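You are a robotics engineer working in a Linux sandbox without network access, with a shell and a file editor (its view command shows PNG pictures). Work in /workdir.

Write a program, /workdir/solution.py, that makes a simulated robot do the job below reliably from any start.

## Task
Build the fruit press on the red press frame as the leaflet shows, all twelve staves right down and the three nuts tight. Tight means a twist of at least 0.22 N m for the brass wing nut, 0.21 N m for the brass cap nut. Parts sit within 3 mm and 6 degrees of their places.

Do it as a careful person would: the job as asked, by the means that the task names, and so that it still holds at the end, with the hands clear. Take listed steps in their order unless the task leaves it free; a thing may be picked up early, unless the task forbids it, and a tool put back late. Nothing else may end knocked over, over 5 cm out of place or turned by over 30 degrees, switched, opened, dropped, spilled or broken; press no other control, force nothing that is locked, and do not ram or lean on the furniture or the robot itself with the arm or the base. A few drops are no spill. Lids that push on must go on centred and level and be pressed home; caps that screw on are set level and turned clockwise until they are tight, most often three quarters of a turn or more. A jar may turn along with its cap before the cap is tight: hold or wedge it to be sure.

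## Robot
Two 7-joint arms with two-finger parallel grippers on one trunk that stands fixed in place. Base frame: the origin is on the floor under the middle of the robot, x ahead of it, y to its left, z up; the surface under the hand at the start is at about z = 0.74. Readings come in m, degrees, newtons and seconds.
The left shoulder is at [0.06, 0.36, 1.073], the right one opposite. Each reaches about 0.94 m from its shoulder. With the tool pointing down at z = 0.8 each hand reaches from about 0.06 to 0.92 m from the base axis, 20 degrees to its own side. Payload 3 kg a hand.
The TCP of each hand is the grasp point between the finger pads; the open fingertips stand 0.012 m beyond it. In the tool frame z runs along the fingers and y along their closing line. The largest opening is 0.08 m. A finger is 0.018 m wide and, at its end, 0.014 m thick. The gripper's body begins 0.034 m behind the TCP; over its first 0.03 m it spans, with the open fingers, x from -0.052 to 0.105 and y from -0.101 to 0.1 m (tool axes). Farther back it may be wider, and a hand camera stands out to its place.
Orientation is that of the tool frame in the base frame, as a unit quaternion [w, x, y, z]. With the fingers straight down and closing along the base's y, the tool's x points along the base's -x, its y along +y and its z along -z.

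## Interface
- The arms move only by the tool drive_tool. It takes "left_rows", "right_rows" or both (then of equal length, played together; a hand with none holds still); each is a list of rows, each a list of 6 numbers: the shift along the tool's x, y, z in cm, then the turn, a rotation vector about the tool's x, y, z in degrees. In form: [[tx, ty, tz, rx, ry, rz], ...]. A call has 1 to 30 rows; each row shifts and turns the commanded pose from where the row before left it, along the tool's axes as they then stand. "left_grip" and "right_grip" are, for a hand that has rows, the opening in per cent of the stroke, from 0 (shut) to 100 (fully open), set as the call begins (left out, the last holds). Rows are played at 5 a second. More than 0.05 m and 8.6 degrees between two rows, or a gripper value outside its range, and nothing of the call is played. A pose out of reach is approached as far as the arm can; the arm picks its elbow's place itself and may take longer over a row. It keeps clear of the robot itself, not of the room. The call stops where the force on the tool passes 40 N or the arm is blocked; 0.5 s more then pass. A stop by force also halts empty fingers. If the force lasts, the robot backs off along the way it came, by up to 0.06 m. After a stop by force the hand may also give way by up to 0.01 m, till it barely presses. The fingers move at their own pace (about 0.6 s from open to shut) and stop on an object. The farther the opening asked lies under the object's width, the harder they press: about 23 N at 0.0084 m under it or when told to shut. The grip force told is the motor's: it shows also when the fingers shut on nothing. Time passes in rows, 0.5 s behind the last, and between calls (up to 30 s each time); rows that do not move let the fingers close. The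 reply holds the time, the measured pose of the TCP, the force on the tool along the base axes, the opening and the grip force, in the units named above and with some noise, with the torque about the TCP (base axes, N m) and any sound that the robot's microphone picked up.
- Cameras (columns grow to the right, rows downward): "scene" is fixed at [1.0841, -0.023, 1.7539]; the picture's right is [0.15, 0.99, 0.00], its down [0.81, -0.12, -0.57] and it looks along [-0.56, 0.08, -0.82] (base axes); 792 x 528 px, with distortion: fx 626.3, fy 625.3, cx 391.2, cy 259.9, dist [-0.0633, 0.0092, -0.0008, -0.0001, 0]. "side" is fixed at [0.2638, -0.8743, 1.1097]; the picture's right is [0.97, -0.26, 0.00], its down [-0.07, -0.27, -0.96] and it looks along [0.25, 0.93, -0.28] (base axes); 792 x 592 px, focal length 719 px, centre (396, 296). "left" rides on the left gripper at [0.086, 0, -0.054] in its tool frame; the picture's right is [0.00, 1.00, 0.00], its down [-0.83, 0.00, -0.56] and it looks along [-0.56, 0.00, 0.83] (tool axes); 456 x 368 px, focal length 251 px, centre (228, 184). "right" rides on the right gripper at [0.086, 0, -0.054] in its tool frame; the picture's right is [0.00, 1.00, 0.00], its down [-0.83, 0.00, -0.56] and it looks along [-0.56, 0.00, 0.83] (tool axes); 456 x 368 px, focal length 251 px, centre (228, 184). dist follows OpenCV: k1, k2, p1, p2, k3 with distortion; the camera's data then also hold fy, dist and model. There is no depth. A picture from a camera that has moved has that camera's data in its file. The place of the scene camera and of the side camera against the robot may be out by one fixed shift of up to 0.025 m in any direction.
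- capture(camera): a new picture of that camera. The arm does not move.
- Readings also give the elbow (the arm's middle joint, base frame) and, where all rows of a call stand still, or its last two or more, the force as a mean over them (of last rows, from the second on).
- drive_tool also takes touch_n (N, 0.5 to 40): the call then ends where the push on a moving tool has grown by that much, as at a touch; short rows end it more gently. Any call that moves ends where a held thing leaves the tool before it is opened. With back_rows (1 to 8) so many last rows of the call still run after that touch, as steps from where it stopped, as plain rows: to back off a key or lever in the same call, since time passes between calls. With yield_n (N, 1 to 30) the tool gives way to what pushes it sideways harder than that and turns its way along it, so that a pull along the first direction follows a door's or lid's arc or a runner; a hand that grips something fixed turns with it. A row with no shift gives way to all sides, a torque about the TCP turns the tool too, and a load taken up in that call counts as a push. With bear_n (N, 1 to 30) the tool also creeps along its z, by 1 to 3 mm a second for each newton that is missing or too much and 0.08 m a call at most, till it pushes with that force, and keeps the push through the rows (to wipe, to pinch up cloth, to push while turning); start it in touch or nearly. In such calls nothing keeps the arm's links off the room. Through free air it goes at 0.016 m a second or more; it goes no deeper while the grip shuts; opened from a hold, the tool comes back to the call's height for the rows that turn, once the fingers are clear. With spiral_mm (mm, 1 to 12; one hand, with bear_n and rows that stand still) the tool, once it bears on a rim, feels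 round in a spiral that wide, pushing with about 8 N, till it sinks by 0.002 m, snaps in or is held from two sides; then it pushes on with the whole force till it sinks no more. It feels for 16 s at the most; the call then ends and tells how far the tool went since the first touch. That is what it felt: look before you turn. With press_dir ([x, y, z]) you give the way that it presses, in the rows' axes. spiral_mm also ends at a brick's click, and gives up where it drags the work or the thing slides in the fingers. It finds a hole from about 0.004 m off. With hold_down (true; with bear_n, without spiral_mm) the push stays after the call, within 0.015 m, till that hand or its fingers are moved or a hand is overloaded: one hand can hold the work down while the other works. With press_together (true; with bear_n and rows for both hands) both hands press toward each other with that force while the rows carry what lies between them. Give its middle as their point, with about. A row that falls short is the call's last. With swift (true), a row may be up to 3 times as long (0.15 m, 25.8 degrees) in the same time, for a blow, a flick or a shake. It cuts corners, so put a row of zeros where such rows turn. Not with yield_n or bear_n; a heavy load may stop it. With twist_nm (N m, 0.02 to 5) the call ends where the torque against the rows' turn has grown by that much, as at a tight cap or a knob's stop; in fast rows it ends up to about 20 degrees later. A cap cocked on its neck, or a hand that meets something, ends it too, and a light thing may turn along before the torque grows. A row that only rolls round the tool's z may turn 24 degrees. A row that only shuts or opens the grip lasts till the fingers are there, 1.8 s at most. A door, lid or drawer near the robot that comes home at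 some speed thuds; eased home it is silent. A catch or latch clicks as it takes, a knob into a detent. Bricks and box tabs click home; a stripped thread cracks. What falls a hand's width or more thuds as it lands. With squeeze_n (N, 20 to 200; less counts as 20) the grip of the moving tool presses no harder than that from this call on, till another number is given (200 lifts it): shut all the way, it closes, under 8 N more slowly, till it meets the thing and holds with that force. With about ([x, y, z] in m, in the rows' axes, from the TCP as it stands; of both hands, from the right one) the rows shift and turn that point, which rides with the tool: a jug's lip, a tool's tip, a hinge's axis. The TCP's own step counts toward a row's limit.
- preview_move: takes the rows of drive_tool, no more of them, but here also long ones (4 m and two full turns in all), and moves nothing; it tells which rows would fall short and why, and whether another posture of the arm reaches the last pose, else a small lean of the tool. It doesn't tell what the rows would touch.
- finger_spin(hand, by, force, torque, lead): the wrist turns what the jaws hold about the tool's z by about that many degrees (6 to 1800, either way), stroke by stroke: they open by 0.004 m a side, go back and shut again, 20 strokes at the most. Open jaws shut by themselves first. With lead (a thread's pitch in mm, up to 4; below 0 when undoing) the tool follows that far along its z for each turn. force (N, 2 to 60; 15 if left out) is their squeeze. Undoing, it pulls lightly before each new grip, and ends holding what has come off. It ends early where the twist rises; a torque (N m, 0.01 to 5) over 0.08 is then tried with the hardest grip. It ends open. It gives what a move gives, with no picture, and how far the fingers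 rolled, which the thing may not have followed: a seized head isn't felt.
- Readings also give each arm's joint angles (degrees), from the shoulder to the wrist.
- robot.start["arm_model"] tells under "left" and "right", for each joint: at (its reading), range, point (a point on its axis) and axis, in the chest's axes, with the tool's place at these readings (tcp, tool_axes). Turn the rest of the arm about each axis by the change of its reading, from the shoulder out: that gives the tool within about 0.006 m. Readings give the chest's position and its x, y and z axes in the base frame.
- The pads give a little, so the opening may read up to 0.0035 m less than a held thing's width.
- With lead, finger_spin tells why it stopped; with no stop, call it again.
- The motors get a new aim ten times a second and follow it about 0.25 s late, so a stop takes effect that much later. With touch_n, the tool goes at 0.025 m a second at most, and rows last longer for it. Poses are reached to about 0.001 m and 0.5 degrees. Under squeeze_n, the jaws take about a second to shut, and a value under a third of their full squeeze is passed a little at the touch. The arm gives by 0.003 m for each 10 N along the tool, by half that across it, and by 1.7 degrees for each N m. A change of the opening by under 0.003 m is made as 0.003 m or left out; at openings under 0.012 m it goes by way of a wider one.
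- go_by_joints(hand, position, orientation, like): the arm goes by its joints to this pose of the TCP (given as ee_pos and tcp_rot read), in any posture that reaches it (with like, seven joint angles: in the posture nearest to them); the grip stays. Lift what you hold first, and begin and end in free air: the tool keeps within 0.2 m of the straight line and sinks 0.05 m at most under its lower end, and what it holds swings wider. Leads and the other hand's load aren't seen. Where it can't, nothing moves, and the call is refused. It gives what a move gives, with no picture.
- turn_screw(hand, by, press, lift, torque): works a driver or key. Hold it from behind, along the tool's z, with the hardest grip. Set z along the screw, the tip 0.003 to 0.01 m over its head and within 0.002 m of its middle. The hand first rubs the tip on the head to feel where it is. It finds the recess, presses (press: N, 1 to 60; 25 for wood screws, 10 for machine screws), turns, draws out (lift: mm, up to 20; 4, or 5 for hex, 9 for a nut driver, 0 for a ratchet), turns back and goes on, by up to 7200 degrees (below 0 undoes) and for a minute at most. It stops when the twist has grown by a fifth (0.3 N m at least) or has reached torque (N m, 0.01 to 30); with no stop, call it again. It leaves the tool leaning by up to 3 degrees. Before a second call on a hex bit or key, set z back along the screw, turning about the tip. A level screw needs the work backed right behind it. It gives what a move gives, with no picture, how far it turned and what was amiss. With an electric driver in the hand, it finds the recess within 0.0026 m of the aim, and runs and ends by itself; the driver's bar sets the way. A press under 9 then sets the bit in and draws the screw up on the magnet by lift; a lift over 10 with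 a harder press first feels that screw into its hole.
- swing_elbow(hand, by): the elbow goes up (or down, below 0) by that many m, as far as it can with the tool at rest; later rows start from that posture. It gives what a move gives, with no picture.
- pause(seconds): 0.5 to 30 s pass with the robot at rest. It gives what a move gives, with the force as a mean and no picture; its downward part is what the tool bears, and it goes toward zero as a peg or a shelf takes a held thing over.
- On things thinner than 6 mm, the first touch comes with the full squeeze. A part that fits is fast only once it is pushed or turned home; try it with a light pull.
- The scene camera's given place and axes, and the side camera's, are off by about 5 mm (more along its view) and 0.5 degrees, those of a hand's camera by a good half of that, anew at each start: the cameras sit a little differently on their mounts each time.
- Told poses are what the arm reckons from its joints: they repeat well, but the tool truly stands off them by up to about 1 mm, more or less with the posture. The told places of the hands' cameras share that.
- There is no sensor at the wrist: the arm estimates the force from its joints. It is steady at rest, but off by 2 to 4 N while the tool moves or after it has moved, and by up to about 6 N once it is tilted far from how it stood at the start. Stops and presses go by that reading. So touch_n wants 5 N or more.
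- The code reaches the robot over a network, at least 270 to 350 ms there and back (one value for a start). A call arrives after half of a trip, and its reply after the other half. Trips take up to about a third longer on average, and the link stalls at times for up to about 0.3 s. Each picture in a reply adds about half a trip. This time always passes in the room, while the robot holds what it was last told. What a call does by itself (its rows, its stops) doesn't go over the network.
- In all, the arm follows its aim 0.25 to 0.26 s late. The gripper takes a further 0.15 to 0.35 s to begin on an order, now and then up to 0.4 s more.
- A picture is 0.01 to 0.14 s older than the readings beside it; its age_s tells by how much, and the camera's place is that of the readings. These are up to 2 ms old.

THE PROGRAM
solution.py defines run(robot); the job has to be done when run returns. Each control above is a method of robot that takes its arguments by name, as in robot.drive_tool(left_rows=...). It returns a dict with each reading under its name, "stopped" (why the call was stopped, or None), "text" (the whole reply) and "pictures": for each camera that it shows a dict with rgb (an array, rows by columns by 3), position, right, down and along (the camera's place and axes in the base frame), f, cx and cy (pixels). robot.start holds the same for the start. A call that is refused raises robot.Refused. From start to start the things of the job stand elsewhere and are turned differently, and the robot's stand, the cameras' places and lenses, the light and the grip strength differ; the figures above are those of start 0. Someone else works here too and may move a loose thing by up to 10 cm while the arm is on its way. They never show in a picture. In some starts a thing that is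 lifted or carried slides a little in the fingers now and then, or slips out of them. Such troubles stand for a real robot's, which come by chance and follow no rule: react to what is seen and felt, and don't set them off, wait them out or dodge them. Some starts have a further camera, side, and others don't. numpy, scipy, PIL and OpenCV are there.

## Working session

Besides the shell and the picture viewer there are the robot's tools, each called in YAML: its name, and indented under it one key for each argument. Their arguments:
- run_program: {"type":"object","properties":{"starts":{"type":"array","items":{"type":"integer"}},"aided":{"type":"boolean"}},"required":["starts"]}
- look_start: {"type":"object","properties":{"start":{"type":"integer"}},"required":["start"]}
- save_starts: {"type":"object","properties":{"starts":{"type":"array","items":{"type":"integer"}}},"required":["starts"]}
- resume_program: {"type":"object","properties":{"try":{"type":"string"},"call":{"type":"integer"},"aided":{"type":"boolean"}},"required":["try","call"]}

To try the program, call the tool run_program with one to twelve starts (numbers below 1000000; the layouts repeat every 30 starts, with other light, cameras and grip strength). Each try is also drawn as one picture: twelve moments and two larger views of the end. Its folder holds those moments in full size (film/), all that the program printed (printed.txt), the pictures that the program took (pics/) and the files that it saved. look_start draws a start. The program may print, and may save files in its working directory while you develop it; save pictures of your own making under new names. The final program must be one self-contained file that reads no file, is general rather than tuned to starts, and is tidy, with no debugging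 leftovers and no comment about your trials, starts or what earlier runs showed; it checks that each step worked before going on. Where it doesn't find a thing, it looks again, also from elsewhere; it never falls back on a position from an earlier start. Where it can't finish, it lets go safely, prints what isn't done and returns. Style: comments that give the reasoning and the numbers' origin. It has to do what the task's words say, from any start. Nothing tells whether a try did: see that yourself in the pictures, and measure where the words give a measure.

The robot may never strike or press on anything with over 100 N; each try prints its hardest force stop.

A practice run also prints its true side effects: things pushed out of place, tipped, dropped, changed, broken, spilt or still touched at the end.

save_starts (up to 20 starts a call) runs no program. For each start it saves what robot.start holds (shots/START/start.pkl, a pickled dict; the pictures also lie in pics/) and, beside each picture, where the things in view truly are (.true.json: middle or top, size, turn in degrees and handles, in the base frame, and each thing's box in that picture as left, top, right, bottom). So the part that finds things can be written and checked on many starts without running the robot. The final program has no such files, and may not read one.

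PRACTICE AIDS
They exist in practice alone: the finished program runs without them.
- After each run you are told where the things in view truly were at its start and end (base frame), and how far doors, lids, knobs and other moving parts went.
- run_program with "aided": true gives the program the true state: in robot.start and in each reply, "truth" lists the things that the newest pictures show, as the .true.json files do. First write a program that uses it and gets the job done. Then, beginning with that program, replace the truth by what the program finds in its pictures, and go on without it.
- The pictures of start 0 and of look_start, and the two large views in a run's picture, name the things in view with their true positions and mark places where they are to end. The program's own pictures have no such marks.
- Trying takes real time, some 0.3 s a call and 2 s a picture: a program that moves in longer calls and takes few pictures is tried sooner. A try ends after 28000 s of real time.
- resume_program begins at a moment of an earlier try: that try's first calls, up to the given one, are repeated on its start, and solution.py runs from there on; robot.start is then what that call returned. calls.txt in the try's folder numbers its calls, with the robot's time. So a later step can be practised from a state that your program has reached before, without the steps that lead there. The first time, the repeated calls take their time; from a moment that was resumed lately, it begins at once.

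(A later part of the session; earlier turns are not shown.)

```bash
cd /workdir; cat src/a_geometry.py src/b_models.py
```

```text
import contextlib
import dataclasses
import functools
import itertools

import cv2
import numpy as np
from scipy import ndimage, optimize
from scipy.spatial.transform import Rotation

MM = 0.001
X, Y, Z = np.eye(3)


# --------------------------------------------------------------------------
# Poses are 4 x 4 matrices; lengths are in metres and angles in degrees.
# --------------------------------------------------------------------------

def shift(x=0.0, y=0.0, z=0.0):
    pose = np.eye(4)
    pose[:3, 3] = x, y, z
    return pose


def turn(rotvec):
    pose = np.eye(4)
    pose[:3, :3] = cv2.Rodrigues(np.radians(np.asarray(rotvec, float)))[0]
    return pose


def flat(x, y, z, yaw=0.0):
    """An upright pose."""
    return shift(x, y, z) @ turn(Z * yaw)


def from_axes(x_axis, y_axis, z_axis, origin):
    u, _, v = np.linalg.svd(np.column_stack([x_axis, y_axis, z_axis]))
    pose = shift(*origin)
    pose[:3, :3] = u @ v
    return pose


def nudge(six):
    """A small pose from three shifts in mm and three turns in degrees."""
    return shift(*(np.asarray(six[:3]) * MM)) @ turn(six[3:6])


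def inv(pose):
    out = np.eye(4)
    out[:3, :3] = pose[:3, :3].T
    out[:3, 3] = -out[:3, :3] @ pose[:3, 3]
    return out


def apply(pose, points):
    return np.asarray(points, float) @ pose[:3, :3].T + pose[:3, 3]


def place_of(pose):
    return pose[:3, 3].copy()


def rotvec_of(pose):
    return Rotation.from_matrix(pose[:3, :3]).as_rotvec(degrees=True)


def yaw_of(pose):
    return float(np.degrees(np.arctan2(pose[1, 0], pose[0, 0])))


def tilt_of(pose):
    return float(np.degrees(np.arccos(np.clip(pose[2, 2], -1, 1))))


def wrap(angle, period=360.0):
    return (angle + period / 2) % period - period / 2


def norm(vector):
    return float(np.linalg.norm(vector))


def unit(vector):
    return np.asarray(vector, float) / norm(vector)


def polygon(radius, corners, start=0.0):
    angles = np.radians(start + np.arange(corners) * 360.0 / corners)
    return radius * np.column_stack([np.cos(angles), np.sin(angles)])


def crosses(normals, offsets, starts, points, eye):
    """Whether the line from each point to the eye runs through one of the convex
    solids, whose planes n.p <= d begin in the lists at starts."""
    rate = (normals @ (eye - points).T).astype(np.float32)
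    rate[rate == 0] = 1e-12
    share = (offsets[:, None] - normals @ points.T).astype(np.float32) / rate
    enter = np.maximum.reduceat(share * (rate < 0), starts)
    leave = np.minimum.reduceat(np.where(rate > 0, share, np.float32(1)), starts)
    return (np.minimum(leave, 1) > np.maximum(enter, 0)).any(axis=0)


class Shape:
    """A part's model, built in mm: the edges that a picture shows of it, and the
    convex solids that it is made of. What is added gets its points a step apart
    and has the colour that is set then; of several, the first is its main one."""

    MOTLEY = "white red wood black brass"

    def __init__(self, step, colour=MOTLEY):
        self.step, self.colour = step, colour
        self.points = np.zeros((0, 3))
        self.tangents = np.zeros((0, 3))
        self.rods = []
        self.solids = []
        self.colours = []

    def _add(self, points, tangents, at):
        self.points = np.vstack([self.points, apply(at, points * MM)])
        self.tangents = np.vstack([self.tangents, tangents @ at[:3, :3].T])

    def line(self, a, b, at=np.eye(4)):
        a, b = np.asarray(a, float), np.asarray(b, float)
        count = max(1, int(norm(b - a) / self.step + 0.37))
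        share = (np.arange(count)[:, None] + 0.5) / count
        self._add(a + share * (b - a), np.tile(unit(b - a), (count, 1)), at)

    def loop(self, outline, z, at=np.eye(4)):
        for a, b in zip(outline, np.roll(outline, -1, axis=0)):
            self.line([*a, z], [*b, z], at)

    def circle(self, radius, z, at=np.eye(4)):
        ring = polygon(1.0, max(12, int(6.3 * radius / self.step + 0.37)), 5.0)
        zero = np.zeros((len(ring), 1))
        self._add(np.hstack([ring * radius, zero + z]),
                  np.hstack([-ring[:, 1:], ring[:, :1], zero]), at)

    def solid(self, outline, low, high, at=np.eye(4)):
        """A prism over a convex, anticlockwise outline, as planes n.p <= d."""
        outline = np.asarray(outline, float)
        sides = np.roll(outline, -1, axis=0) - outline
        normals = np.column_stack([sides[:, 1], -sides[:, 0], 0 * sides[:, 0]])
        normals /= np.linalg.norm(normals, axis=1, keepdims=True)
        offsets = np.r_[np.sum(normals[:, :2] * outline, axis=1), high, -low] * MM
        normals = np.vstack([normals, Z, -Z]) @ at[:3, :3].T
        corners = np.vstack([np.column_stack([outline, np.full(len(outline), z)])
                             for z in (low, high)])
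        self.solids.append((normals, offsets + normals @ at[:3, 3], apply(at, corners * MM)))
        self.colours.append(self.colour)

    def prism(self, outline, low, high, at=np.eye(4), edges="top side foot"):
        self.solid(outline, low, high, at)
        if "top" in edges:
            self.loop(outline, high, at)
        if "foot" in edges:
            self.loop(outline, low, at)
        if "side" in edges:
            for corner in outline:
                self.line([*corner, low], [*corner, high], at)

    def box(self, x, y, z, at=np.eye(4), edges="top side foot"):
        self.prism(rectangle(x, y), *z, at, edges)

    def rod(self, radius, low, high, at=np.eye(4), edges="top side foot"):
        """A cylinder; its outline depends on where it is seen from."""
        self.solid(polygon(radius * 0.985, 16), low, high, at)
        if "top" in edges:
            self.circle(radius, high, at)
        if "foot" in edges:
            self.circle(radius, low, at)
        if "side" in edges:
            count = max(2, int((high - low) / self.step + 0.37))
            heights = low + (np.arange(count) + 0.5) / count * (high - low)
            self.rods.append((at, radius * MM, heights * MM))

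    def edges_from(self, eye):
        """Points and directions of all edges, seen from eye (in the part's frame)."""
        points, tangents = [self.points], [self.tangents]
        for at, radius, heights in self.rods:
            ex, ey, _ = apply(inv(at), eye)
            spread = np.arccos(min(1.0, radius / max(np.hypot(ex, ey), 1e-9)))
            for angle in np.arctan2(ey, ex) + np.array([spread, -spread]):
                foot = radius * np.array([np.cos(angle), np.sin(angle), 0.0])
                points.append(apply(at, foot + heights[:, None] * Z))
                tangents.append(np.tile(at[:3, 2], (len(heights), 1)))
        return np.vstack(points), np.vstack(tangents)

    def hides(self, points, eye):
        """Which points have one of the solids between them and the eye. The solids
        count as 0.15 mm smaller, so that none hides its own edges."""
        hidden = np.zeros(len(points), bool)
        if self.solids:
            low, high = self.bounds()
            near = crosses(np.vstack([np.eye(3), -np.eye(3)]), np.r_[high, -low], [0], points, eye)
            normals, offsets, starts = self.planes()
            if near.any():
                hidden[near] = crosses(normals, offsets - 0.15 * MM, starts, points[near], eye)
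        return hidden

    @functools.cache
    def corners(self):
        return np.vstack([corners for _, _, corners in self.solids])

    @functools.cache
    def bounds(self):
        return self.corners().min(axis=0), self.corners().max(axis=0)

    @functools.cache
    def planes(self):
        """All solids' planes in one list, and where each solid's begin in it."""
        normals, offsets, _ = zip(*self.solids)
        return np.vstack(normals), np.concatenate(offsets), np.cumsum([0, *map(len, offsets)])[:-1]

    @functools.cache
    def filling(self):
        """Some 60 points spread through the solids."""
        points = np.random.default_rng(0).uniform(*self.bounds(), (4000, 3))
        normals, offsets, starts = self.planes()
        return points[np.maximum.reduceat(points @ normals.T - offsets, starts, axis=1).min(axis=1) < 0][:60]


def rectangle(x, y):
    return np.array([(x[0], y[0]), (x[1], y[0]), (x[1], y[1]), (x[0], y[1])], float)


def both(half):
    return -half, half


def at_mm(x=0.0, y=0.0, z=0.0):
    return shift(x * MM, y * MM, z * MM)


# --------------------------------------------------------------------------
# The parts. Sizes (mm) are measured on the parts themselves; each part's
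# frame has its origin in the middle of its foot and z up, as it is built in.
# --------------------------------------------------------------------------

POST_Y, POST_SHOULDER, POST_TOP = 125.0, 184.0, 217.0
TRAY_FLOOR, PIN_X, PIN_TOP = 45.0, 86.0, 59.0
RACK_Y, RACK_X, RACK_PITCH, RACK_FLOOR, RACK_TOP = 215.0, -25.0, 46.0, 4.0, 23.7
CAGE_TOP, SLOT_RADIUS = 88.0, 66.0
STAVE_LENGTH = 120.0
BAR_FOOT, BAR_TOP, SQUARE_FOOT, SQUARE_TOP, SPINDLE_TOP = 42.0, 57.5, 122.0, 131.0, 143.5
COLLAR_TOP, HANDLE_TOP, CAP_TOP = 8.0, 12.0, 24.0
HUB_RADIUS, WING_TIP_X, WING_TIP_Z = 8.5, 20.8, 15.1
FINGERTIP = 12.3    # beyond the TCP


def frame_shape():
    shape = Shape(5.0, "red")
    shape.solid(polygon(103.0, 24), 36.0, TRAY_FLOOR)
    shape.circle(104.0, 55.8)
    shape.circle(100.6, 55.8)
    shape.circle(100.6, TRAY_FLOOR)
    for k in range(24):
        shape.box((100.8, 103.0), both(13.4), (36.0, 55.8), turn(Z * 15 * k), "")
    shape.box((-135.5, -100.0), both(18.7), (39.0, 53.5), edges="")     # spout
    shape.box(both(25.0), both(146.5), (0.0, 8.5), edges="top")
    shape.box((-72.0, 112.0), both(20.0), (0.0, 8.5), edges="")
    shape.colour = Shape.MOTLEY     # the polished steel mirrors what is round it
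    for side in (-1, 1):
        post, pin = at_mm(y=side * POST_Y), at_mm(x=side * PIN_X)
        shape.rod(7.85, 8.5, POST_SHOULDER - 2, post, "top side")
        shape.rod(3.6, POST_SHOULDER - 2, POST_TOP - 0.5, post, "")
        shape.circle(3.0, POST_TOP, post)
        shape.rod(4.0, TRAY_FLOOR, PIN_TOP - 2.6, pin, "side")
        shape.circle(2.0, PIN_TOP, pin)
    return shape


def rack_shape():
    shape = Shape(6.0, "wood")
    shape.box(both(132.0), both(25.0), (0.0, RACK_TOP), edges="top side")
    return shape


def stave_shape():
    """x is across its thickness. Both ends are chamfered by 1.8 mm. Only they show
    how it has slid along its length, so their edges get the more points."""
    shape = Shape(6.0, "wood")
    shape.box(both(5.0), both(13.0), (3.0, STAVE_LENGTH - 3.0), edges="side")
    shape.step = 1.2
    for z in (3.0, STAVE_LENGTH - 3.0):
        shape.loop(rectangle(both(5.0), both(13.0)), z)
    shape.box(both(3.2), both(11.2), (0.0, STAVE_LENGTH), edges="top foot")
    return shape


def lugs_shape(step=2.0):
    """The cage's two lugs, along y."""
    shape = Shape(step, "black")
    for angle in (90, -90):
        shape.box((74.0, 96.9), both(10.8), (0.0, 4.0), turn(Z * angle), "top foot")
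        for z in (0.0, 4.0):
            shape.circle(4.5, z, turn(Z * angle) @ at_mm(x=PIN_X))
    return shape


def cage_shape():
    """Two twelve-sided double hoops on six straps."""
    shape = lugs_shape(5.0)
    spread = np.tan(np.radians(15))

    def wall(inner, outer):
        return [(inner, -inner * spread), (outer, -outer * spread),
                (outer, outer * spread), (inner, inner * spread)]

    for k, (low, high) in itertools.product(range(12), ((0.0, 14.2), (70.1, CAGE_TOP))):
        side = turn(Z * (15 + 30 * k))
        shape.solid(wall(72.0, 73.5), low, high, side)
        shape.solid(wall(58.5, 60.0), low, high, side)
        shape.solid([(62.0, -2.4), (74.5, -5.4), (74.5, 5.4), (62.0, 2.4)], low, high - 2,
                    turn(Z * 30 * k))
        for radius, z in itertools.product((58.5, 73.5), (low, high)):
            half = radius * spread - 2.0
            shape.line((radius, -half, z), (radius, half, z), side)
    for k in range(6):
        shape.box((74.7, 77.3), both(3.9), (0.0, 84.0), turn(Z * 60 * k), "side")
    return shape


def head_shape():
    """The bar (along x) with its spindle and pressing plate."""
    shape = Shape(4.0, "red")
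    shape.box(both(140.0), both(14.0), (BAR_FOOT, BAR_TOP))
    for side in (-1, 1):
        shape.circle(4.5, BAR_TOP, at_mm(x=side * POST_Y))
    shape.rod(13.0, BAR_TOP, 65.3, edges="top side")
    shape.rod(12.0, 12.6, BAR_FOOT, edges="")
    shape.colour = "wood"
    shape.rod(55.0, 0.0, 12.6, edges="top foot")
    shape.colour = "white"
    shape.rod(7.0, 65.3, SQUARE_FOOT, edges="side")
    shape.step = 2.0
    shape.box(both(5.0), both(5.0), (SQUARE_FOOT, SQUARE_TOP), edges="top side")
    shape.rod(3.6, SQUARE_TOP, SPINDLE_TOP - 0.5, edges="")
    shape.circle(3.0, SPINDLE_TOP)
    return shape


def collar_shape():
    shape = Shape(1.5, "white")
    shape.rod(12.0, 0.0, COLLAR_TOP)
    shape.circle(4.0, COLLAR_TOP)
    return shape


def wing_nut_shape():
    """The wings stand out along x."""
    shape = Shape(1.5, "brass")
    shape.rod(HUB_RADIUS, 0.0, 13.1)
    shape.circle(4.1, 13.1)
    shape.circle(4.1, 0.0)
    wing = np.array([(8.0, 3.5), (15.2, 6.4), (WING_TIP_X, WING_TIP_Z), (18.8, 23.6),
                     (13.0, 22.7), (8.0, 14.7)])
    for angle in (0, 180):
        shape.prism(wing, -2.0, 2.0, turn(Z * angle) @ turn(X * 90), "top foot")
    return shape


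def handle_shape():
    shape = Shape(2.5, "black")
    shape.box(both(14.0), both(14.0), (0.0, HANDLE_TOP), edges="top side")
    shape.loop(rectangle(both(5.5), both(5.5)), HANDLE_TOP)
    for k in range(4):
        arm = turn(Z * 90 * k)
        shape.rod(6.2, 14.0, 56.0, arm @ at_mm(z=6.0) @ turn(Y * 90), "side")
        shape.box((56.0, 60.0), both(3.0), (3.0, 9.0), arm, "")
    return shape


def cap_nut_shape():
    """A ten-sided knob, with corners on x, over a round foot."""
    shape = Shape(1.5, "brass")
    shape.prism(polygon(13.9, 10), 15.5, CAP_TOP - 0.3, edges="top")
    shape.rod(11.0, 0.0, 11.0, edges="side foot")
    shape.circle(4.1, 0.0)
    shape.rod(12.0, 11.0, 15.5, edges="")
    return shape


def stud_shape():
    """The end of any of the three threaded studs, from its tip."""
    shape = Shape(1.0, "white")
    shape.circle(3.0, 0.0)
    shape.rod(3.6, -16.0, -1.5, edges="side")
    return shape


def leaflet_shape():
    """The board: its foot edge lies along y, and it leans back toward x."""
    shape = Shape(8.0, "white red wood black")
    shape.box((0.0, 3.0), both(210.0), (0.0, 305.0), turn(Y * 30), "")
    corners = [(0, -210, 0), (0, 210, 0), (0, 210, 305), (0, -210, 305)]
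    for a, b in zip(corners, corners[1:] + corners[:1]):
        shape.line(a, b, turn(Y * 30))
    shape.box((0.0, 160.0), both(210.0), (0.0, 3.0), edges="")
    return shape


def surround_shape():
    """Whatever shows beyond the table's top, from the frame's foot, and 20 mm of that top."""
    shape = Shape(8.0)
    for x, y in (((-2000, -240), both(2000)), ((430, 2000), both(2000)), (both(500), (700, 2000)), (both(500), (-2000, -700))):
        shape.box(x, y, (-1.0, 0.0), edges="")
    return shape


def pedestal_shape(berth=0.0):
    """An arm's foot, from its shoulder, with the berth that the other arm gives it."""
    shape = Shape(8.0)
    shape.rod(95.0 + berth, -340.0, 70.0 + berth, edges="")
    return shape


def pad_shape(gap):
    """The edges of the black pads that a hand's camera sees, in the tool's
    frame. Their places are known, so they tell where that camera sits."""
    shape = Shape(1.0)
    for side in (-1, 1):
        at = at_mm(y=side * gap / MM / 2)
        shape.line((8.7, side * 2, -5.45), (8.7, side * 8, -5.45), at)
        shape.line((-8.7, side * 2, -5.55), (-8.7, side * 7, -5.55), at)
        shape.line((8.7, side * 9.47, -4.5), (8.7, side * 9.47, 7.5), at)
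        shape.line((8.8, side * 14.4, -4.5), (8.8, side * 14.3, 7.5), at)
        shape.line((7.5, side * 1.5, 10.55), (7.5, side * 8, 10.55), at)
    return shape


@functools.lru_cache(maxsize=32)
def finger_shape(gap):
    """What both fingers hide, in the tool's frame, with a little to spare."""
    shape = Shape(1.0)
    for angle in (0, 180):
        at = turn(Z * angle) @ at_mm(y=gap / MM / 2)
        shape.box(both(9.5), (-1.6, 15.2), (-6.2, FINGERTIP), at, "")
        shank = [(8.0, -5.0), (8.0, -45.0), (28.0, -45.0), (28.0, -30.0), (15.5, -5.0)]
        shape.solid(shank, -11.5, 11.5, at @ turn(Z * 90) @ turn(X * 90))
    return shape


def box_skin(x, y, z, step=8.0):
    """Points (m) over the faces of a box (mm)."""
    axes = [np.linspace(low, high, int(np.ceil((high - low) / step)) + 1) for low, high in (x, y, z)]
    grid = np.stack(np.meshgrid(*axes, indexing="ij"), axis=-1)
    outer = np.ones(grid.shape[:3], bool)
    outer[1:-1, 1:-1, 1:-1] = False
    return grid[outer] * MM


@functools.cache
def hand_skin(side):
    """The hand behind the fingers: its slim body, the lump opposite the camera,
    the camera on its stalk, and the round last link, whose button block stands
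    out aslant toward the arm's own side (1 left, -1 right)."""
    link = [np.column_stack([polygon(45 * MM, 30), np.full(30, z * MM)]) for z in range(-160, -99, 10)]
    block = apply(turn(Z * (180 - 45 * side)), box_skin((40, 89), both(25), (-152, -106)))
    return np.vstack([
        box_skin(both(20), both(101), (-44, -34)), box_skin(both(24), both(102), (-80, -46)),
        box_skin(both(28), both(102), (-130, -84), 10), box_skin((-52, -24), both(20), (-96, -45)),
        box_skin((68, 106), both(18), (-74, -35)), box_skin((30, 68), both(8), (-100, -66)), block, *link])


@functools.lru_cache(maxsize=32)
def finger_skin(gap):
    half = gap / MM / 2
    one = np.vstack([box_skin(both(9), (half, half + 14.4), (-6, FINGERTIP), 5),
                     box_skin(both(10.5), (half + 8, half + 20), (-18, -6), 6),
                     box_skin(both(10.5), (half + 8, half + 27), (-34, -18), 8)])
    return np.vstack([one, one * (1, -1, 1)])


@functools.cache
def shape_skin(shape):
    """Points over a part, to keep it clear of the others while it is carried."""
    points = np.vstack([shape.corners(), shape.points])
    _, first = np.unique(np.round(points / (6 * MM)), axis=0, return_index=True)
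    return points[first]


SHAPES = {"frame": frame_shape(), "rack": rack_shape(), "leaflet": leaflet_shape(),
          "cage": cage_shape(), "stave": stave_shape(), "head": head_shape(),
          "collar": collar_shape(), "wing nut": wing_nut_shape(), "handle": handle_shape(),
          "cap nut": cap_nut_shape(), "stud": stud_shape(), "surround": surround_shape(),
          "lugs": lugs_shape(), "pedestal": pedestal_shape(), "berth": pedestal_shape(25.0)}


class Thing:
    """Something on the table. Its state is "fixed", or for a part "loose" (or "lost",
    while its pose is not known), then "started" (a nut on its thread) and "built in"."""

    def __init__(self, kind, pose, state="loose"):
        self.kind, self.pose, self.state = kind, pose, state
        self.shape = SHAPES[kind]
        self.seat = None                # where a part belongs
        self.home = pose                # where it was last taken from
        self.moves = 0                  # how often it has been set out
        self.edges = self.colour = 0.0  # how well these matched when it was seen
        self.arm = None                 # of a started nut: who turns it,
        self.turned = 0.0               # how far it has been turned,
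        self.twists = []                # and the twist read on the way

    @property
    def rating(self):
        return (self.edges + self.colour) / 2

    @property
    def convincing(self):
        """A part that is really there rates 0.55 to 0.9, and mere clutter under 0.4. The glossy
        handle mirrors the table and rates less. Polished metal may mirror any colour, so very
        good edges make up for a poor one."""
        mark = 0.43 if self.kind == "handle" else 0.48
        return min(self.rating, self.edges) > mark or (self.edges > 0.72 and self.colour > 0.1)

    @property
    def middle(self):
        return apply(self.pose, np.mean(self.shape.bounds(), axis=0))

    @property
    def radius(self):
        return norm(np.ptp(self.shape.bounds(), axis=0)) / 2

    @property
    def skin(self):
        return apply(self.pose, shape_skin(self.shape))

    @property
    def upright(self):
        return tilt_of(self.pose) < 20.0

    @property
    def on_its_side(self):
        """Whether it is a wing nut that lies on its hub, rolled onto a wing or not."""
        return self.kind == "wing nut" and abs(self.pose[2, 1]) > 0.88 and abs(self.pose[2, 2]) < 0.2

    def upended(self):
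        """Its pose upside down in the same place."""
        return self.pose @ shift(z=self.shape.bounds()[1][2]) @ turn(X * 180)


def clearance(points, radii, things, enough=0.03):
    """The least distance from these balls to the things, up to enough. Taken to
    the solids' face planes, it errs on the safe side near corners."""
    least, columns = enough, np.vstack([points.T, np.ones(len(points))]).astype(np.float32)
    radii = np.broadcast_to(radii, len(points))
    for thing in things:
        if least < 0:
            break
        local = inv(thing.pose)[:3].astype(np.float32) @ columns
        low, high = np.float32(thing.shape.bounds())[..., None]
        near = np.maximum(low - local, local - high).max(axis=0) - radii < least
        if near.any():
            normals, offsets, starts = thing.shape.planes()
            gaps = np.maximum.reduceat(local[:, near].T @ np.float32(normals.T) - np.float32(offsets), starts, axis=1)
            least = min(least, float((gaps.min(axis=1) - radii[near]).min()))
    return least
```

```bash
cd /workdir; cat src/c_vision.py
```

```text
# --------------------------------------------------------------------------
# Seeing. Colour tells roughly where a part is; the edges of its model, fitted
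# to those of the picture, then give its pose to a fraction of a pixel.
# --------------------------------------------------------------------------

def ramp(value, start, full):
    return np.clip((value - start) / (full - start), 0.0, 1.0)


class View:
    """A picture of a hand's camera, with the tool's pose at that moment."""

    def __init__(self, picture, arm):
        self.arm, self.tool, self.gap = arm, arm.pose.copy(), arm.gap
        self.fingers = finger_shape(round(arm.gap, 4))
        self.image = cv2.GaussianBlur(picture["rgb"].astype(np.float32), (0, 0), 0.6)
        # Pixel centres lie half a pixel off the corner-based cx and cy.
        self.lens = np.array([[picture["f"], 0, picture["cx"] - 0.5],
                              [0, picture["f"], picture["cy"] - 0.5], [0, 0, 1]])

    @property
    def camera(self):
        return self.tool @ self.arm.mount

    def pixels(self, points):
        """Where points of the camera's frame fall in the picture."""
        return points[..., :2] / np.maximum(points[..., 2:], 0.005) * self.lens[0, 0] + self.lens[:2, 2]

    def shows(self, points):
        rows, columns = self.image.shape[:2]
        spots = self.pixels(points)
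        return (points[:, 2] > 0.02) & (spots > 4).all(axis=1) & (spots < (columns - 5, rows - 5)).all(axis=1)

    def blockers(self, things):
        """The fingers and the things, as shapes with poses in the camera's frame."""
        return [(self.fingers, inv(self.arm.mount))] + [
            (thing.shape, inv(self.camera) @ thing.pose) for thing in things]

    def open_to(self, points, blockers):
        """Which points of the camera's frame the picture shows unhidden."""
        seen = self.shows(points)
        for shape, pose in blockers:
            if seen.any():
                local = inv(pose)
                seen[seen] = ~shape.hides(apply(local, points[seen]), place_of(local))
        return seen

    def share(self, thing, others):
        """The share of a thing that is in the picture and that nothing else hides."""
        return self.open_to(apply(inv(self.camera), thing.skin), self.blockers(others)).mean()

    def edges(self, shape, pose, blockers):
        """The visible edge points of a shape at a pose in the camera's frame,
        with their edges' directions."""
        points, tangents = shape.edges_from(place_of(inv(pose)))
        seen = self.open_to(apply(pose, points), [(shape, pose), *blockers])
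        return points[seen], tangents[seen]

    def across(self, points, tangents):
        """Pixels of edge points of the camera's frame, and the normals there."""
        spots = self.pixels(points)
        along = self.pixels(points + tangents * 1e-4) - spots
        along /= np.linalg.norm(along, axis=-1, keepdims=True) + 1e-12
        return spots, along[..., ::-1] * (1, -1)

    def search(self, spots, normals, reach):
        """Along each normal: the offset of the best step in colour, and its size."""
        offsets = np.arange(-reach - 1, reach + 1.01, 0.5)
        line = spots[:, None] + offsets[:, None] * normals[:, None]
        along = (normals[:, ::-1] * (1, -1))[:, None]
        profile = sum(cv2.remap(self.image, (line + k * along).astype(np.float32), None,
                                cv2.INTER_CUBIC, borderMode=cv2.BORDER_REPLICATE)
                      for k in (-1, 0, 1)) / 3
        slope = np.linalg.norm(profile[:, 2:] - profile[:, :-2], axis=2)
        before, here, after = slope[:, :-2], slope[:, 1:-1], slope[:, 2:]
        peak = (here >= before) & (here > after) & (here > 3.0)
        offset = offsets[2:-2] + peak * 0.25 * (before - after) / np.minimum(before - 2 * here + after, -1e-6)
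        merit = peak * np.sqrt(here) * np.exp(-0.5 * (offset / (0.6 * reach)) ** 2)
        best = np.arange(len(spots)), merit.argmax(axis=1)
        return offset[best], here[best] * peak[best]

    def grain(self):
        """The direction of the colour steps at each pixel, as a doubled angle so
        that dark-to-light and light-to-dark agree. Steps under 5 levels fade."""
        right, down = (cv2.Sobel(self.image, cv2.CV_32F, *order) / 8 for order in ((1, 0), (0, 1)))
        xx, yy, xy = (product.sum(axis=2) for product in (right * right, down * down, right * down))
        return cv2.GaussianBlur(np.dstack([xx - yy, 2 * xy]) / (xx + yy + 25.0)[..., None], (0, 0), 0.8)

    def scan(self, shape, pose, offsets, blockers):
        """How well a shape's edges agree with the picture's when it is moved by
        each of the offsets, all in the camera's frame: a sum, and of how many."""
        points, tangents = self.edges(shape, pose, blockers)
        if len(points) == 0:
            return np.zeros(len(offsets)), 0
        keep = slice(None, None, len(points) // 160 + 1)
        points, tangents = apply(pose, points[keep]), tangents[keep] @ pose[:3, :3].T
        nx, ny = self.across(points, tangents)[1].T
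        found = cv2.remap(self.grain, self.pixels(points + offsets[:, None]).astype(np.float32), None,
                          cv2.INTER_LINEAR)
        return found[..., 0] @ (nx * nx - ny * ny) + found[..., 1] @ (2 * nx * ny), len(points)

    def cover(self, blockers, margin=3):
        """A mask of the pixels that these shapes take up."""
        mask = np.zeros(self.image.shape[:2], np.uint8)
        for shape, pose in blockers:
            for _, _, corners in shape.solids:
                corners = apply(pose, corners)
                if corners[:, 2].max() > 0.02:
                    spots = np.round(self.pixels(corners)).astype(np.int32)
                    cv2.fillConvexPoly(mask, cv2.convexHull(spots), 1)
        return cv2.dilate(mask, np.ones((margin, margin), np.uint8)) > 0

    def tints(self):
        """How much each pixel looks like each material, from 0 to 1. Exposure and
        cast differ, so the colours are taken against the grey table's: as log
        ratios the paint is 0.7 redder, brass 0.7 and beech 0.3 yellower, steel
        0.5 lighter and the black parts 0.6 or more darker."""
        logs = np.log(self.image + 6.0)
        logs = np.dstack([logs.mean(axis=2), logs[..., 0] - logs[..., 1], logs[..., 1] - logs[..., 2]])
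        plain = (np.abs(logs[..., 1:]) < 0.2).all(axis=2) & ~self.cover(self.blockers([]))
        light, red, yellow = np.moveaxis(logs - np.median(logs[plain | ~plain.any()], axis=0), 2, 0)
        paint, brass = ramp(red, 0.35, 0.55), ramp(yellow, 0.42, 0.58)
        unyellow = 1 - ramp(yellow, 0.14, 0.26)
        return {"red": paint, "brass": brass * (1 - paint) * ramp(red, 0.0, 0.08),
                "wood": ramp(yellow, 0.12, 0.22) * (1 - brass) * (1 - paint),
                "black": ramp(-light - np.maximum(red, 0), 0.15, 0.5) * unyellow,
                "white": ramp(light, 0.1, 0.35) * (1 - ramp(red, 0.12, 0.25)) * unyellow}

    def render(self, blockers, colours, window=np.s_[:, :]):
        """The depth of the shapes at each pixel of a window, and for each of the colours
        whether the shapes could show it there."""
        rows, columns = np.indices(self.image.shape[:2], np.float32)[(..., *window)]
        rays = np.dstack([columns, rows, np.ones_like(rows)]) @ np.float32(np.linalg.inv(self.lens).T)
        depth, shown = np.full(rows.shape, 2.0, np.float32), np.zeros((*rows.shape, len(colours)), np.uint8)
        for shape, pose in blockers:
            for (normals, offsets, corners), colour in zip(shape.solids, shape.colours):
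                corners = apply(pose, corners)
                spots, ahead = self.pixels(corners) - (columns[0, 0], rows[0, 0]), corners[:, 2] > 0.01
                (left, top), (right, bottom) = np.maximum([spots.min(axis=0), spots.max(axis=0) + 2], 0).astype(int)
                box = np.s_[top:bottom, left:right] if ahead.all() else np.s_[:, :]
                if ahead.any() and depth[box].size:
                    normals = normals @ pose[:3, :3].T
                    rate = np.moveaxis(rays[box] @ np.float32(normals.T) + 1e-9, 2, 0)
                    far = np.float32(offsets + normals @ pose[:3, 3])[:, None, None] / rate
                    enter = np.where(rate < 0, far, 0).max(axis=0)
                    hit = (enter < np.where(rate > 0, far, 2).min(axis=0)) & (enter < depth[box])
                    depth[box][hit], shown[box][hit] = enter[hit], [other in colour for other in colours]
        return depth, shown

    def clues(self, shape, others, window=np.s_[:, :]):
        """For each pixel: the depth of the other things, how much it has one of a shape's
        colours, and how much of that the other things, 2 pixels wider, don't account for."""
        colours = sorted({colour.split()[0] for colour in shape.colours})
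        depth, shown = self.render(self.blockers(others), colours, window)
        tints = np.dstack([self.tints[colour][window] for colour in colours])
        shown = cv2.dilate(shown, np.ones((5, 5), np.uint8)).reshape(tints.shape)
        return depth, tints.max(axis=2), (tints * (1 - shown)).max(axis=2)

    def overlap(self, thing, others):
        """How well the pixels of a thing's colour, on it and round it, make up its outline:
        those that do, and all that count. Where the others have that colour too, few do."""
        own = self.blockers([thing])[1:]
        around = cv2.dilate(self.cover(own, 1).astype(np.uint8), np.ones((9, 9), np.uint8))
        if not around.any():
            return np.zeros(2)
        window = ndimage.find_objects(around)[0]
        depth, tint, new = self.clues(thing.shape, others, window)
        own = self.render(own, [], window)[0] < np.minimum(depth + 2 * MM, 1.9)
        return np.array([new[own].sum(), (new * around[window]).sum() + (1 - 0.9 * tint - 0.1 * new)[own].sum()])

    def from_above(self, image, corner, step, size):
        """An image of this view, resampled over a level grid of the base frame."""
        pose = inv(self.camera)
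        plane = self.lens @ np.column_stack([pose[:3, 0] * step, pose[:3, 1] * step, apply(pose, corner)])
        return cv2.warpPerspective(image, plane, size, flags=cv2.WARP_INVERSE_MAP | cv2.INTER_LINEAR)


class Fit:
    """Fits models' edges to pictures.

    sights: (view, shape, pose_of, blockers) each, where pose_of(x) is the
    shape's pose in the camera's frame. spreads: how far each number of x (mm or
    degrees) may be expected off 0. reaches: the search's width in each round."""

    def __init__(self, sights, spreads, reaches=(5, 3, 2, 1.5)):
        self.x = np.zeros(len(spreads))
        prior = np.diag(1.0 / np.asarray(spreads, float) ** 2)
        self.doubt, self.match, self.count = np.asarray(spreads, float), 0.0, 0
        for reach in reaches:
            parts = [self.measure(*sight, reach) for sight in sights]
            parts = [part for part in parts if part is not None]
            if not parts:
                return
            miss, slopes, trust = (np.concatenate(column) for column in zip(*parts))
            step = np.zeros(len(self.x))
            for _ in range(8):
                # Cauchy weights; an edge point is good to about half a pixel.
                weight = 4 * trust / (1 + ((miss - slopes @ step) / (0.25 * reach)) ** 2)
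                normal = (slopes.T * weight) @ slopes + prior
                step = np.linalg.solve(normal, (slopes.T * weight) @ miss - prior @ self.x)
            self.x = self.x + step
        self.doubt = np.sqrt(np.diag(np.linalg.inv(normal)))
        self.match = float(np.mean(trust / (1 + ((miss - slopes @ step) / 0.7) ** 4)))
        self.count = len(miss)

    def measure(self, view, shape, pose_of, blockers, reach):
        pose = pose_of(self.x)
        points, tangents = view.edges(shape, pose, blockers)
        if len(points) == 0:
            return None
        points = apply(pose, points)
        spots, normals = view.across(points, tangents @ pose[:3, :3].T)
        miss, size = view.search(spots, normals, reach)
        # How each point's pixel goes along its normal as the point moves.
        pull = np.column_stack([normals, -np.sum(normals * points[:, :2], axis=1) / points[:, 2]])
        pull *= view.lens[0, 0] / points[:, 2:]
        back = inv(pose)
        changes = np.array([pose_of(self.x + 1e-3 * basis) @ back - np.eye(4) for basis in np.eye(len(self.x))])
        lever = pull[:, :, None] * np.column_stack([points, np.ones(len(points))])[:, None]
        slopes = lever.reshape(-1, 12) @ changes[:, :3].reshape(-1, 12).T / 1e-3
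        return miss, slopes, np.minimum(size / 12.0, 1.0)


def lattice(*reaches, step):
    """Offsets out to the given reach along each axis."""
    axes = [np.arange(-round(reach / step), round(reach / step) + 1) * step for reach in reaches]
    return np.stack(np.meshgrid(*axes, indexing="ij"), axis=-1).reshape(-1, len(axes))


def calibrate_on_pads(view):
    """Finds where a camera sits on its hand from the open fingers' pads."""
    pads, pose = pad_shape(view.gap), inv(NOMINAL_MOUNT)
    offsets = lattice(7 * MM, 7 * MM, 15 * MM, step=0.6 * MM)
    rough = NOMINAL_MOUNT @ shift(*-offsets[view.scan(pads, pose, offsets, [])[0].argmax()])
    fit = Fit([(view, pads, lambda x: inv(rough @ at_mm(*x)), [])], [2.0] * 3, (3, 2, 1.5))
    view.arm.mount = rough @ at_mm(*fit.x)
    return fit.match


def ring(radius, z, count=12, start=0.0):
    return np.column_stack([polygon(radius, count, start), np.full(count, z)])


def spread_out(xs, ys, z):
    return np.array([(x, y, z) for x in xs for y in ys], float)


@dataclasses.dataclass
class Looks:
    """How to spot a kind of part: points (mm) that have its colour and points
    just outside it, the steps of the search, and the ways it may rest. Each
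    rest is a pose on the table and the turn after which it looks the same."""
    colour: str
    inside: np.ndarray
    outside: np.ndarray
    step: float
    yaws: range
    rests: tuple
    yaw_step: float = 4.0


UPRIGHT = np.eye(4)
# On its side a wing nut rests on its hub, and can roll 17 degrees onto either wing.
WING_NUT_LYING = at_mm(y=12.0, z=HUB_RADIUS) @ turn(X * 90)
STAVE_LYING = at_mm(x=-STAVE_LENGTH / 2, z=5.0) @ turn(Y * 90)
STAVE_ON_EDGE = at_mm(z=8.0) @ STAVE_LYING @ turn(Z * 90)
CROSS = np.vstack([ring(radius, 10, 4) for radius in (10, 25, 38, 50)])
LOOKS = {
    "frame": Looks("red", np.vstack([ring(50, 45, 6), ring(98, 55)]), ring(116, 55, 12, 15), 5, range(1),
                   ((UPRIGHT, 360),), 2.0),
    "leaflet": Looks("white", np.vstack([spread_out([0.58 * z], range(-195, 196, 65), z) for z in (15, 70)]),
                     np.vstack([spread_out([-15], range(-195, 196, 65), 0),
                                *(spread_out([0.58 * z], both(235), z) for z in (10, 40, 70))]),
                     8, range(-20, 21, 4), ((UPRIGHT, 360),), 1.0),
    "cage": Looks("black", np.vstack([ring(66, 82), ring(66, 8)]),
                  np.vstack([ring(95, 88), ring(90, 0), ring(20, 44, 4)]), 6, range(1), ((UPRIGHT, 180),), 2.5),
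    "head": Looks("red", spread_out(range(-132, 133, 24), both(7), BAR_TOP),
                  np.vstack([spread_out((-120, -60, 60, 120), both(27), BAR_TOP),
                             spread_out(both(152), (-7, 0, 7), BAR_TOP)]), 5, range(0, 180, 4), ((UPRIGHT, 180),), 1.0),
    "stave": Looks("wood", spread_out(range(-52, 53, 13), both(7), 10),
                   np.vstack([spread_out((-45, 0, 45), both(24), 5), spread_out(both(70), both(7), 5)]),
                   4, range(0, 180, 8), ((STAVE_LYING, 180), (STAVE_ON_EDGE, 180)), 2.0),
    "collar": Looks("white", ring(8, 8), np.vstack([ring(18, 4, 8), ring(0, 8, 3)]), 2, range(1), ((UPRIGHT, 1),)),
    "wing nut": Looks("brass", np.vstack([ring(6, 12, 6), ring(12, 12, 8)]), ring(30, 8, 8), 3, range(1),
                      (*((WING_NUT_LYING @ turn(Z * roll), 360) for roll in (0, -17, 17)), (UPRIGHT, 180)), 10.0),
    "handle": Looks("black", CROSS, np.vstack([ring(radius, 6, 4, 45) for radius in (35, 50)] + [ring(72, 6, 4)]),
                    3, range(0, 90, 7), ((UPRIGHT, 90),), 2.0),
    "cap nut": Looks("brass", np.vstack([ring(4, 22, 4), ring(10, 20, 8)]), ring(24, 12, 8), 3, range(1),
                     ((UPRIGHT, 36),), 9.0),
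}


def spot_by_colour(kind, views, others, middle, reach, count):
    """The likeliest places of a part within reach of middle, as upright poses."""
    looks = LOOKS[kind]
    step = looks.step * MM
    corner, cells = middle - (reach, reach, 0), int(2 * reach / step) + 1
    rim = int(np.hypot(*looks.outside[:, :2].T).max() / looks.step) + 2
    tints = [(view.tints[looks.colour] * ~view.cover(view.blockers(others))).astype(np.float32) for view in views]

    @functools.cache
    def level(z):
        return sum(view.from_above(tint, corner + (-rim * step, -rim * step, z), step, (cells + 2 * rim,) * 2)
                   for view, tint in zip(views, tints))

    def share(points):
        starts = np.round(points[:, :2] / step).astype(int) + rim
        return sum(level(z)[y:y + cells, x:x + cells] for (x, y), z in zip(starts, points[:, 2])) / len(points)

    scores = np.array([share(apply(turn(Z * yaw), looks.inside * MM)) - share(apply(turn(Z * yaw), looks.outside * MM))
                       for yaw in looks.yaws])
    best = scores.max(axis=0)
    peaks = np.argwhere((best == ndimage.maximum_filter(best, 9)) & (best > 0.15))
    peaks = sorted(peaks, key=lambda cell: -best[tuple(cell)])[:count]
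    return [flat(*(corner + (column * step, line * step, 0)), looks.yaws[scores[:, line, column].argmax()])
            for line, column in peaks]


LEVEL, FREE = (5, 5, 0.3, 0.1, 0.1, 6), (5, 5, 5, 8, 8, 8)


def refine(thing, views, others, spreads):
    """Fits a thing's pose to pictures; the spreads are along and about the base's axes."""
    start, middle = thing.pose, shift(*thing.middle)

    def pose_of(x):
        return middle @ nudge(x) @ inv(middle) @ start

    fit = Fit([(view, thing.shape, lambda x, back=inv(view.camera): back @ pose_of(x), view.blockers(others))
               for view in views], spreads, (3, 2, 1.5))
    thing.pose, thing.edges = pose_of(fit.x), fit.match * fit.count / (fit.count + 10)


def by_its_lugs(cage, views, others):
    """But for its lugs the cage looks much the same every 30 degrees, and upside down.
    Gives the pose in which their edges agree clearly best with the pictures."""
    poses = [pose @ turn(Z * yaw) for pose in (cage.pose, cage.upended()) for yaw in range(0, 180, 30)]
    offsets, scores = lattice(MM, MM, 0, step=MM), []
    for pose in poses:
        hiding = [*others, Thing("cage", pose)]
        scans = [view.scan(SHAPES["lugs"], inv(view.camera) @ pose, offsets, view.blockers(hiding)) for view in views]
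        scores.append(sum(total.max() for total, _ in scans) / (sum(count for _, count in scans) + 30))
    return poses[np.argmax(scores)] if max(scores) > scores[0] + 0.08 else cage.pose


def sighting(kind, pose, views, others, spreads=LEVEL):
    """A part fitted to pictures from a pose near by, rated from 0 to 1 by its edges and its colour."""
    thing = Thing(kind, pose)
    refine(thing, views, others, spreads)
    if kind == "cage":
        thing.pose = by_its_lugs(thing, views, others)
        refine(thing, views, others, spreads)
    shared, joined = sum(view.overlap(thing, others) for view in views)
    thing.colour = shared / (joined + 1)
    return thing


def match_edges(kind, views, others, poses, reach, keep=3):
    """Tries poses, each shifted level by up to reach, and fits the best few. Gives
    the best as a Thing, rated from 0 to 1 by its edges and by its colour."""
    nearest = min(norm(place_of(view.camera) - place_of(poses[0])) for view in views)
    level = lattice(reach, reach, 0, step=max(nearest / views[0].lens[0, 0], reach / 12))
    blockers = [view.blockers(others) for view in views]
    tried = []
    for pose in poses:
        scans = [view.scan(SHAPES[kind], inv(view.camera) @ pose, level @ view.camera[:3, :3], hide)
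                 for view, hide in zip(views, blockers)]
        score = sum(total for total, _ in scans) / (sum(count for _, count in scans) + 10)
        tried.append((score.max(), shift(*level[score.argmax()]) @ pose))
    found = []
    scores = [-1.0] + [score for score, _ in tried] + [-1.0]
    peaks = [item for item, before, after in zip(tried, scores, scores[2:]) if item[0] >= max(before, after)]
    for _, pose in sorted(peaks, key=lambda item: -item[0])[:keep]:
        found.append(sighting(kind, pose, views, others))
    return max(found, key=lambda thing: thing.rating)


def best_views(thing, views, others):
    return sorted(views, key=lambda view: -view.share(thing, others) / norm(place_of(view.camera) - thing.middle))[:3]


def recognise(thing, views, others, reach=0.01):
    """A thing as the pictures show it, within reach and 8 degrees of its pose."""
    middle = shift(*thing.middle)
    poses = [middle @ turn(Z * yaw) @ inv(middle) @ thing.pose @ turn(Z * roll)
             for roll in ((0, -17, 17) if thing.on_its_side else (0,)) for yaw in (-8, -4, 0, 4, 8)]
    return match_edges(thing.kind, best_views(thing, views, others), others, poses, reach, 2)


def find(kind, views, others, middle, reach, count=3):
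    """Candidates for a part lying on the table round middle, the best first."""
    looks, found = LOOKS[kind], []
    for spot in spot_by_colour(kind, views, others, middle, reach, count):
        showing = best_views(Thing(kind, spot), views, others)
        poses = []
        for rest, period in looks.rests:
            span = period if len(looks.yaws) == 1 else 2 * looks.yaws.step
            poses += [spot @ turn(Z * yaw) @ rest for yaw in np.arange(-span / 2, span / 2, looks.yaw_step)]
        found.append(match_edges(kind, showing, others, poses, (looks.step + 5) * MM, 6 if kind == "cage" else 3))
    return sorted(found, key=lambda thing: -thing.rating)


class Swarm:
    """Many guesses at the pose of a part that may lie anyhow. Each keeps the best of a
    few random steps, first by colour alone, then by the edges too; the worst die out."""

    def __init__(self, kind, views, others, table):
        self.shape, self.views, self.table = SHAPES[kind], views, table
        self.dice = np.random.default_rng(0)
        self.centre = self.shape.filling().mean(axis=0)
        self.filling = np.float32(self.shape.filling() - self.centre)
        self.maps = []
        for view in views:
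            depth, tint, new = view.clues(self.shape, others)
            self.maps.append(np.dstack([depth, new + tint - 1, view.grain]).astype(np.float32))
        self.turns, self.places = np.zeros((0, 3, 3)), np.zeros((0, 3))

    def read(self, points, turns, places):
        """For each view: the points of each guess in the camera's frame, the turns that take
        them there, whether they are in the picture, and the map's values where they show."""
        for view, clues in zip(self.views, self.maps):
            back = inv(view.camera)
            into = np.float32(back[:3, :3] @ turns).transpose(0, 2, 1)
            local = points @ into + np.float32(apply(back, places))[:, None]
            found = cv2.remap(clues, view.pixels(local).astype(np.float32), None, cv2.INTER_LINEAR)
            yield local, into, found[..., 0] > 0, found[..., 1:] * (local[..., 2:] < found[..., :1] + 2 * MM)

    def score(self, turns, places, by_edges):
        """The unexplained colour that each guess covers, less the other colours, as a mean over
        the views and two blank ones. A low guess is likelier, but none can be in the table."""
        total, count, slim = 0.0, 2.0, np.linalg.inv(np.cov(self.filling.T))
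        for local, into, inside, found in self.read(self.filling, turns, places):
            sight = np.einsum("nij,nj->ni", into, local[:, 0] / np.linalg.norm(local[:, 0], axis=1, keepdims=True))
            outline = np.sqrt(3 * np.sum(sight @ slim * sight, axis=1) / np.trace(slim))
            total, count = total + outline * found[..., 0].mean(axis=1), count + inside.mean(axis=1)
        keep = slice(None, None, len(self.shape.points) // 120 + 1)
        points, tangents = np.float32(self.shape.points[keep] - self.centre), np.float32(self.shape.tangents[keep])
        for local, into, _, found in self.read(points, turns, places) if by_edges else ():
            along = tangents @ into
            x, y = (along[..., k] * local[..., 2] - local[..., k] * along[..., 2] for k in (0, 1))
            total += 2 * np.mean((found[..., 1] * (y * y - x * x) - found[..., 2] * 2 * x * y) / (x * x + y * y + 1e-12), axis=1)
        heights = places[:, 2] - self.table
        sunk = np.maximum(0, -heights - (turns[:, 2] @ points.T).min(axis=1))
        return total / count - heights - sunk / (30 * MM)

    def seed(self, middle, reach):
        """Guesses round the points, on the rays of unexplained pixels, that the views agree on best."""
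        points = [middle]
        for view, clues in zip(self.views, self.maps):
            spots = np.argwhere(clues[..., 1] > 0.3)[:, ::-1]
            if len(spots):
                spots = self.dice.choice(spots, 30000 // len(self.views))
                rays = np.column_stack([spots, np.ones(len(spots))]) @ (view.camera[:3, :3] @ np.linalg.inv(view.lens)).T
                heights = self.table + 0.26 * self.dice.random(len(spots)) ** 2
                points.append(place_of(view.camera) + rays * ((heights - view.camera[2, 3]) / rays[:, 2])[:, None])
        points = np.vstack(points)
        points = points[np.linalg.norm((points - middle)[:, :2], axis=1) < reach]
        readings = list(self.read(np.zeros((1, 3), np.float32), np.tile(np.eye(3), (len(points), 1, 1)), points))
        scores = sum(found[:, 0, 0] for *_, found in readings) / (2 + sum(inside[:, 0] for _, _, inside, _ in readings))
        # One point from each 4 mm cell, so that a large patch doesn't crowd out the rest.
        points = points[np.argsort(-scores)][:max(1, np.sum(scores > 0.15))]
        points = points[np.sort(np.unique(np.round(points / (4 * MM)), axis=0, return_index=True)[1])][:3000]
        self.turns = Rotation.from_quat(self.dice.normal(size=(20000, 4))).as_matrix()
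        anchors = self.dice.choice(self.filling, len(self.turns))
        self.places = self.dice.choice(points, len(self.turns)) - np.einsum("nij,nj->ni", self.turns, anchors)

    def climb(self, count, steps, by_edges):
        """Keeps the best count guesses, and tries each size of step (mm, at the part's rim) six times."""
        scores = self.score(self.turns, self.places, by_edges)
        best = np.argsort(-scores)[:count]
        turns, places, scores = self.turns[best], self.places[best], scores[best]
        radii = np.sqrt(np.sum(self.filling ** 2) / len(self.filling) - np.mean(self.filling ** 2, axis=0))
        for step in np.repeat(steps, 6) * MM:
            noise = self.dice.normal(size=(2, count, 3)) * step * (self.dice.random((2, count, 3)) < 0.5)
            new_turns = turns @ Rotation.from_rotvec(noise[0] / radii).as_matrix()
            new_places = places + np.einsum("nij,nj->ni", turns, noise[1])
            new_scores = self.score(new_turns, new_places, by_edges)
            better = new_scores > scores
            turns[better], places[better], scores[better] = new_turns[better], new_places[better], new_scores[better]
        best = np.argsort(-scores)
        self.turns, self.places = turns[best], places[best]

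    def leaders(self, count):
        """The best few poses that differ."""
        poses = []
        for matrix, place in zip(self.turns, self.places):
            pose = from_axes(*matrix.T, place) @ shift(*-self.centre)
            if all(norm(rotvec_of(inv(other) @ pose)) > 10 or norm(place_of(other) - place_of(pose)) > 0.005 for other in poses):
                poses.append(pose)
        return poses[:count]


def locate(kind, views, others, middle, reach):
    """The likeliest pose of a part that may lie anyhow within reach of middle, which is on the table."""
    swarm = Swarm(kind, views, others, middle[2])
    swarm.seed(middle, reach)
    size = np.sqrt(np.mean(swarm.filling ** 2)) / (10 * MM)
    swarm.climb(1500, np.array([5, 4, 3]) * size, False)
    swarm.climb(600, np.array([3, 2, 1.5, 1]) * size, False)
    swarm.climb(400, (3, 2, 1.5, 1), True)
    swarm.climb(100, (2, 1.5, 1, 0.7, 0.5), True)
    poses = swarm.leaders(5)
    if kind == "cap nut":   # its outline is much the same either way up
        poses += [Thing(kind, pose).upended() for pose in poses]
    return max((sighting(kind, pose, best_views(Thing(kind, pose), views, others), others, FREE) for pose in poses),
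               key=lambda thing: thing.rating)
```

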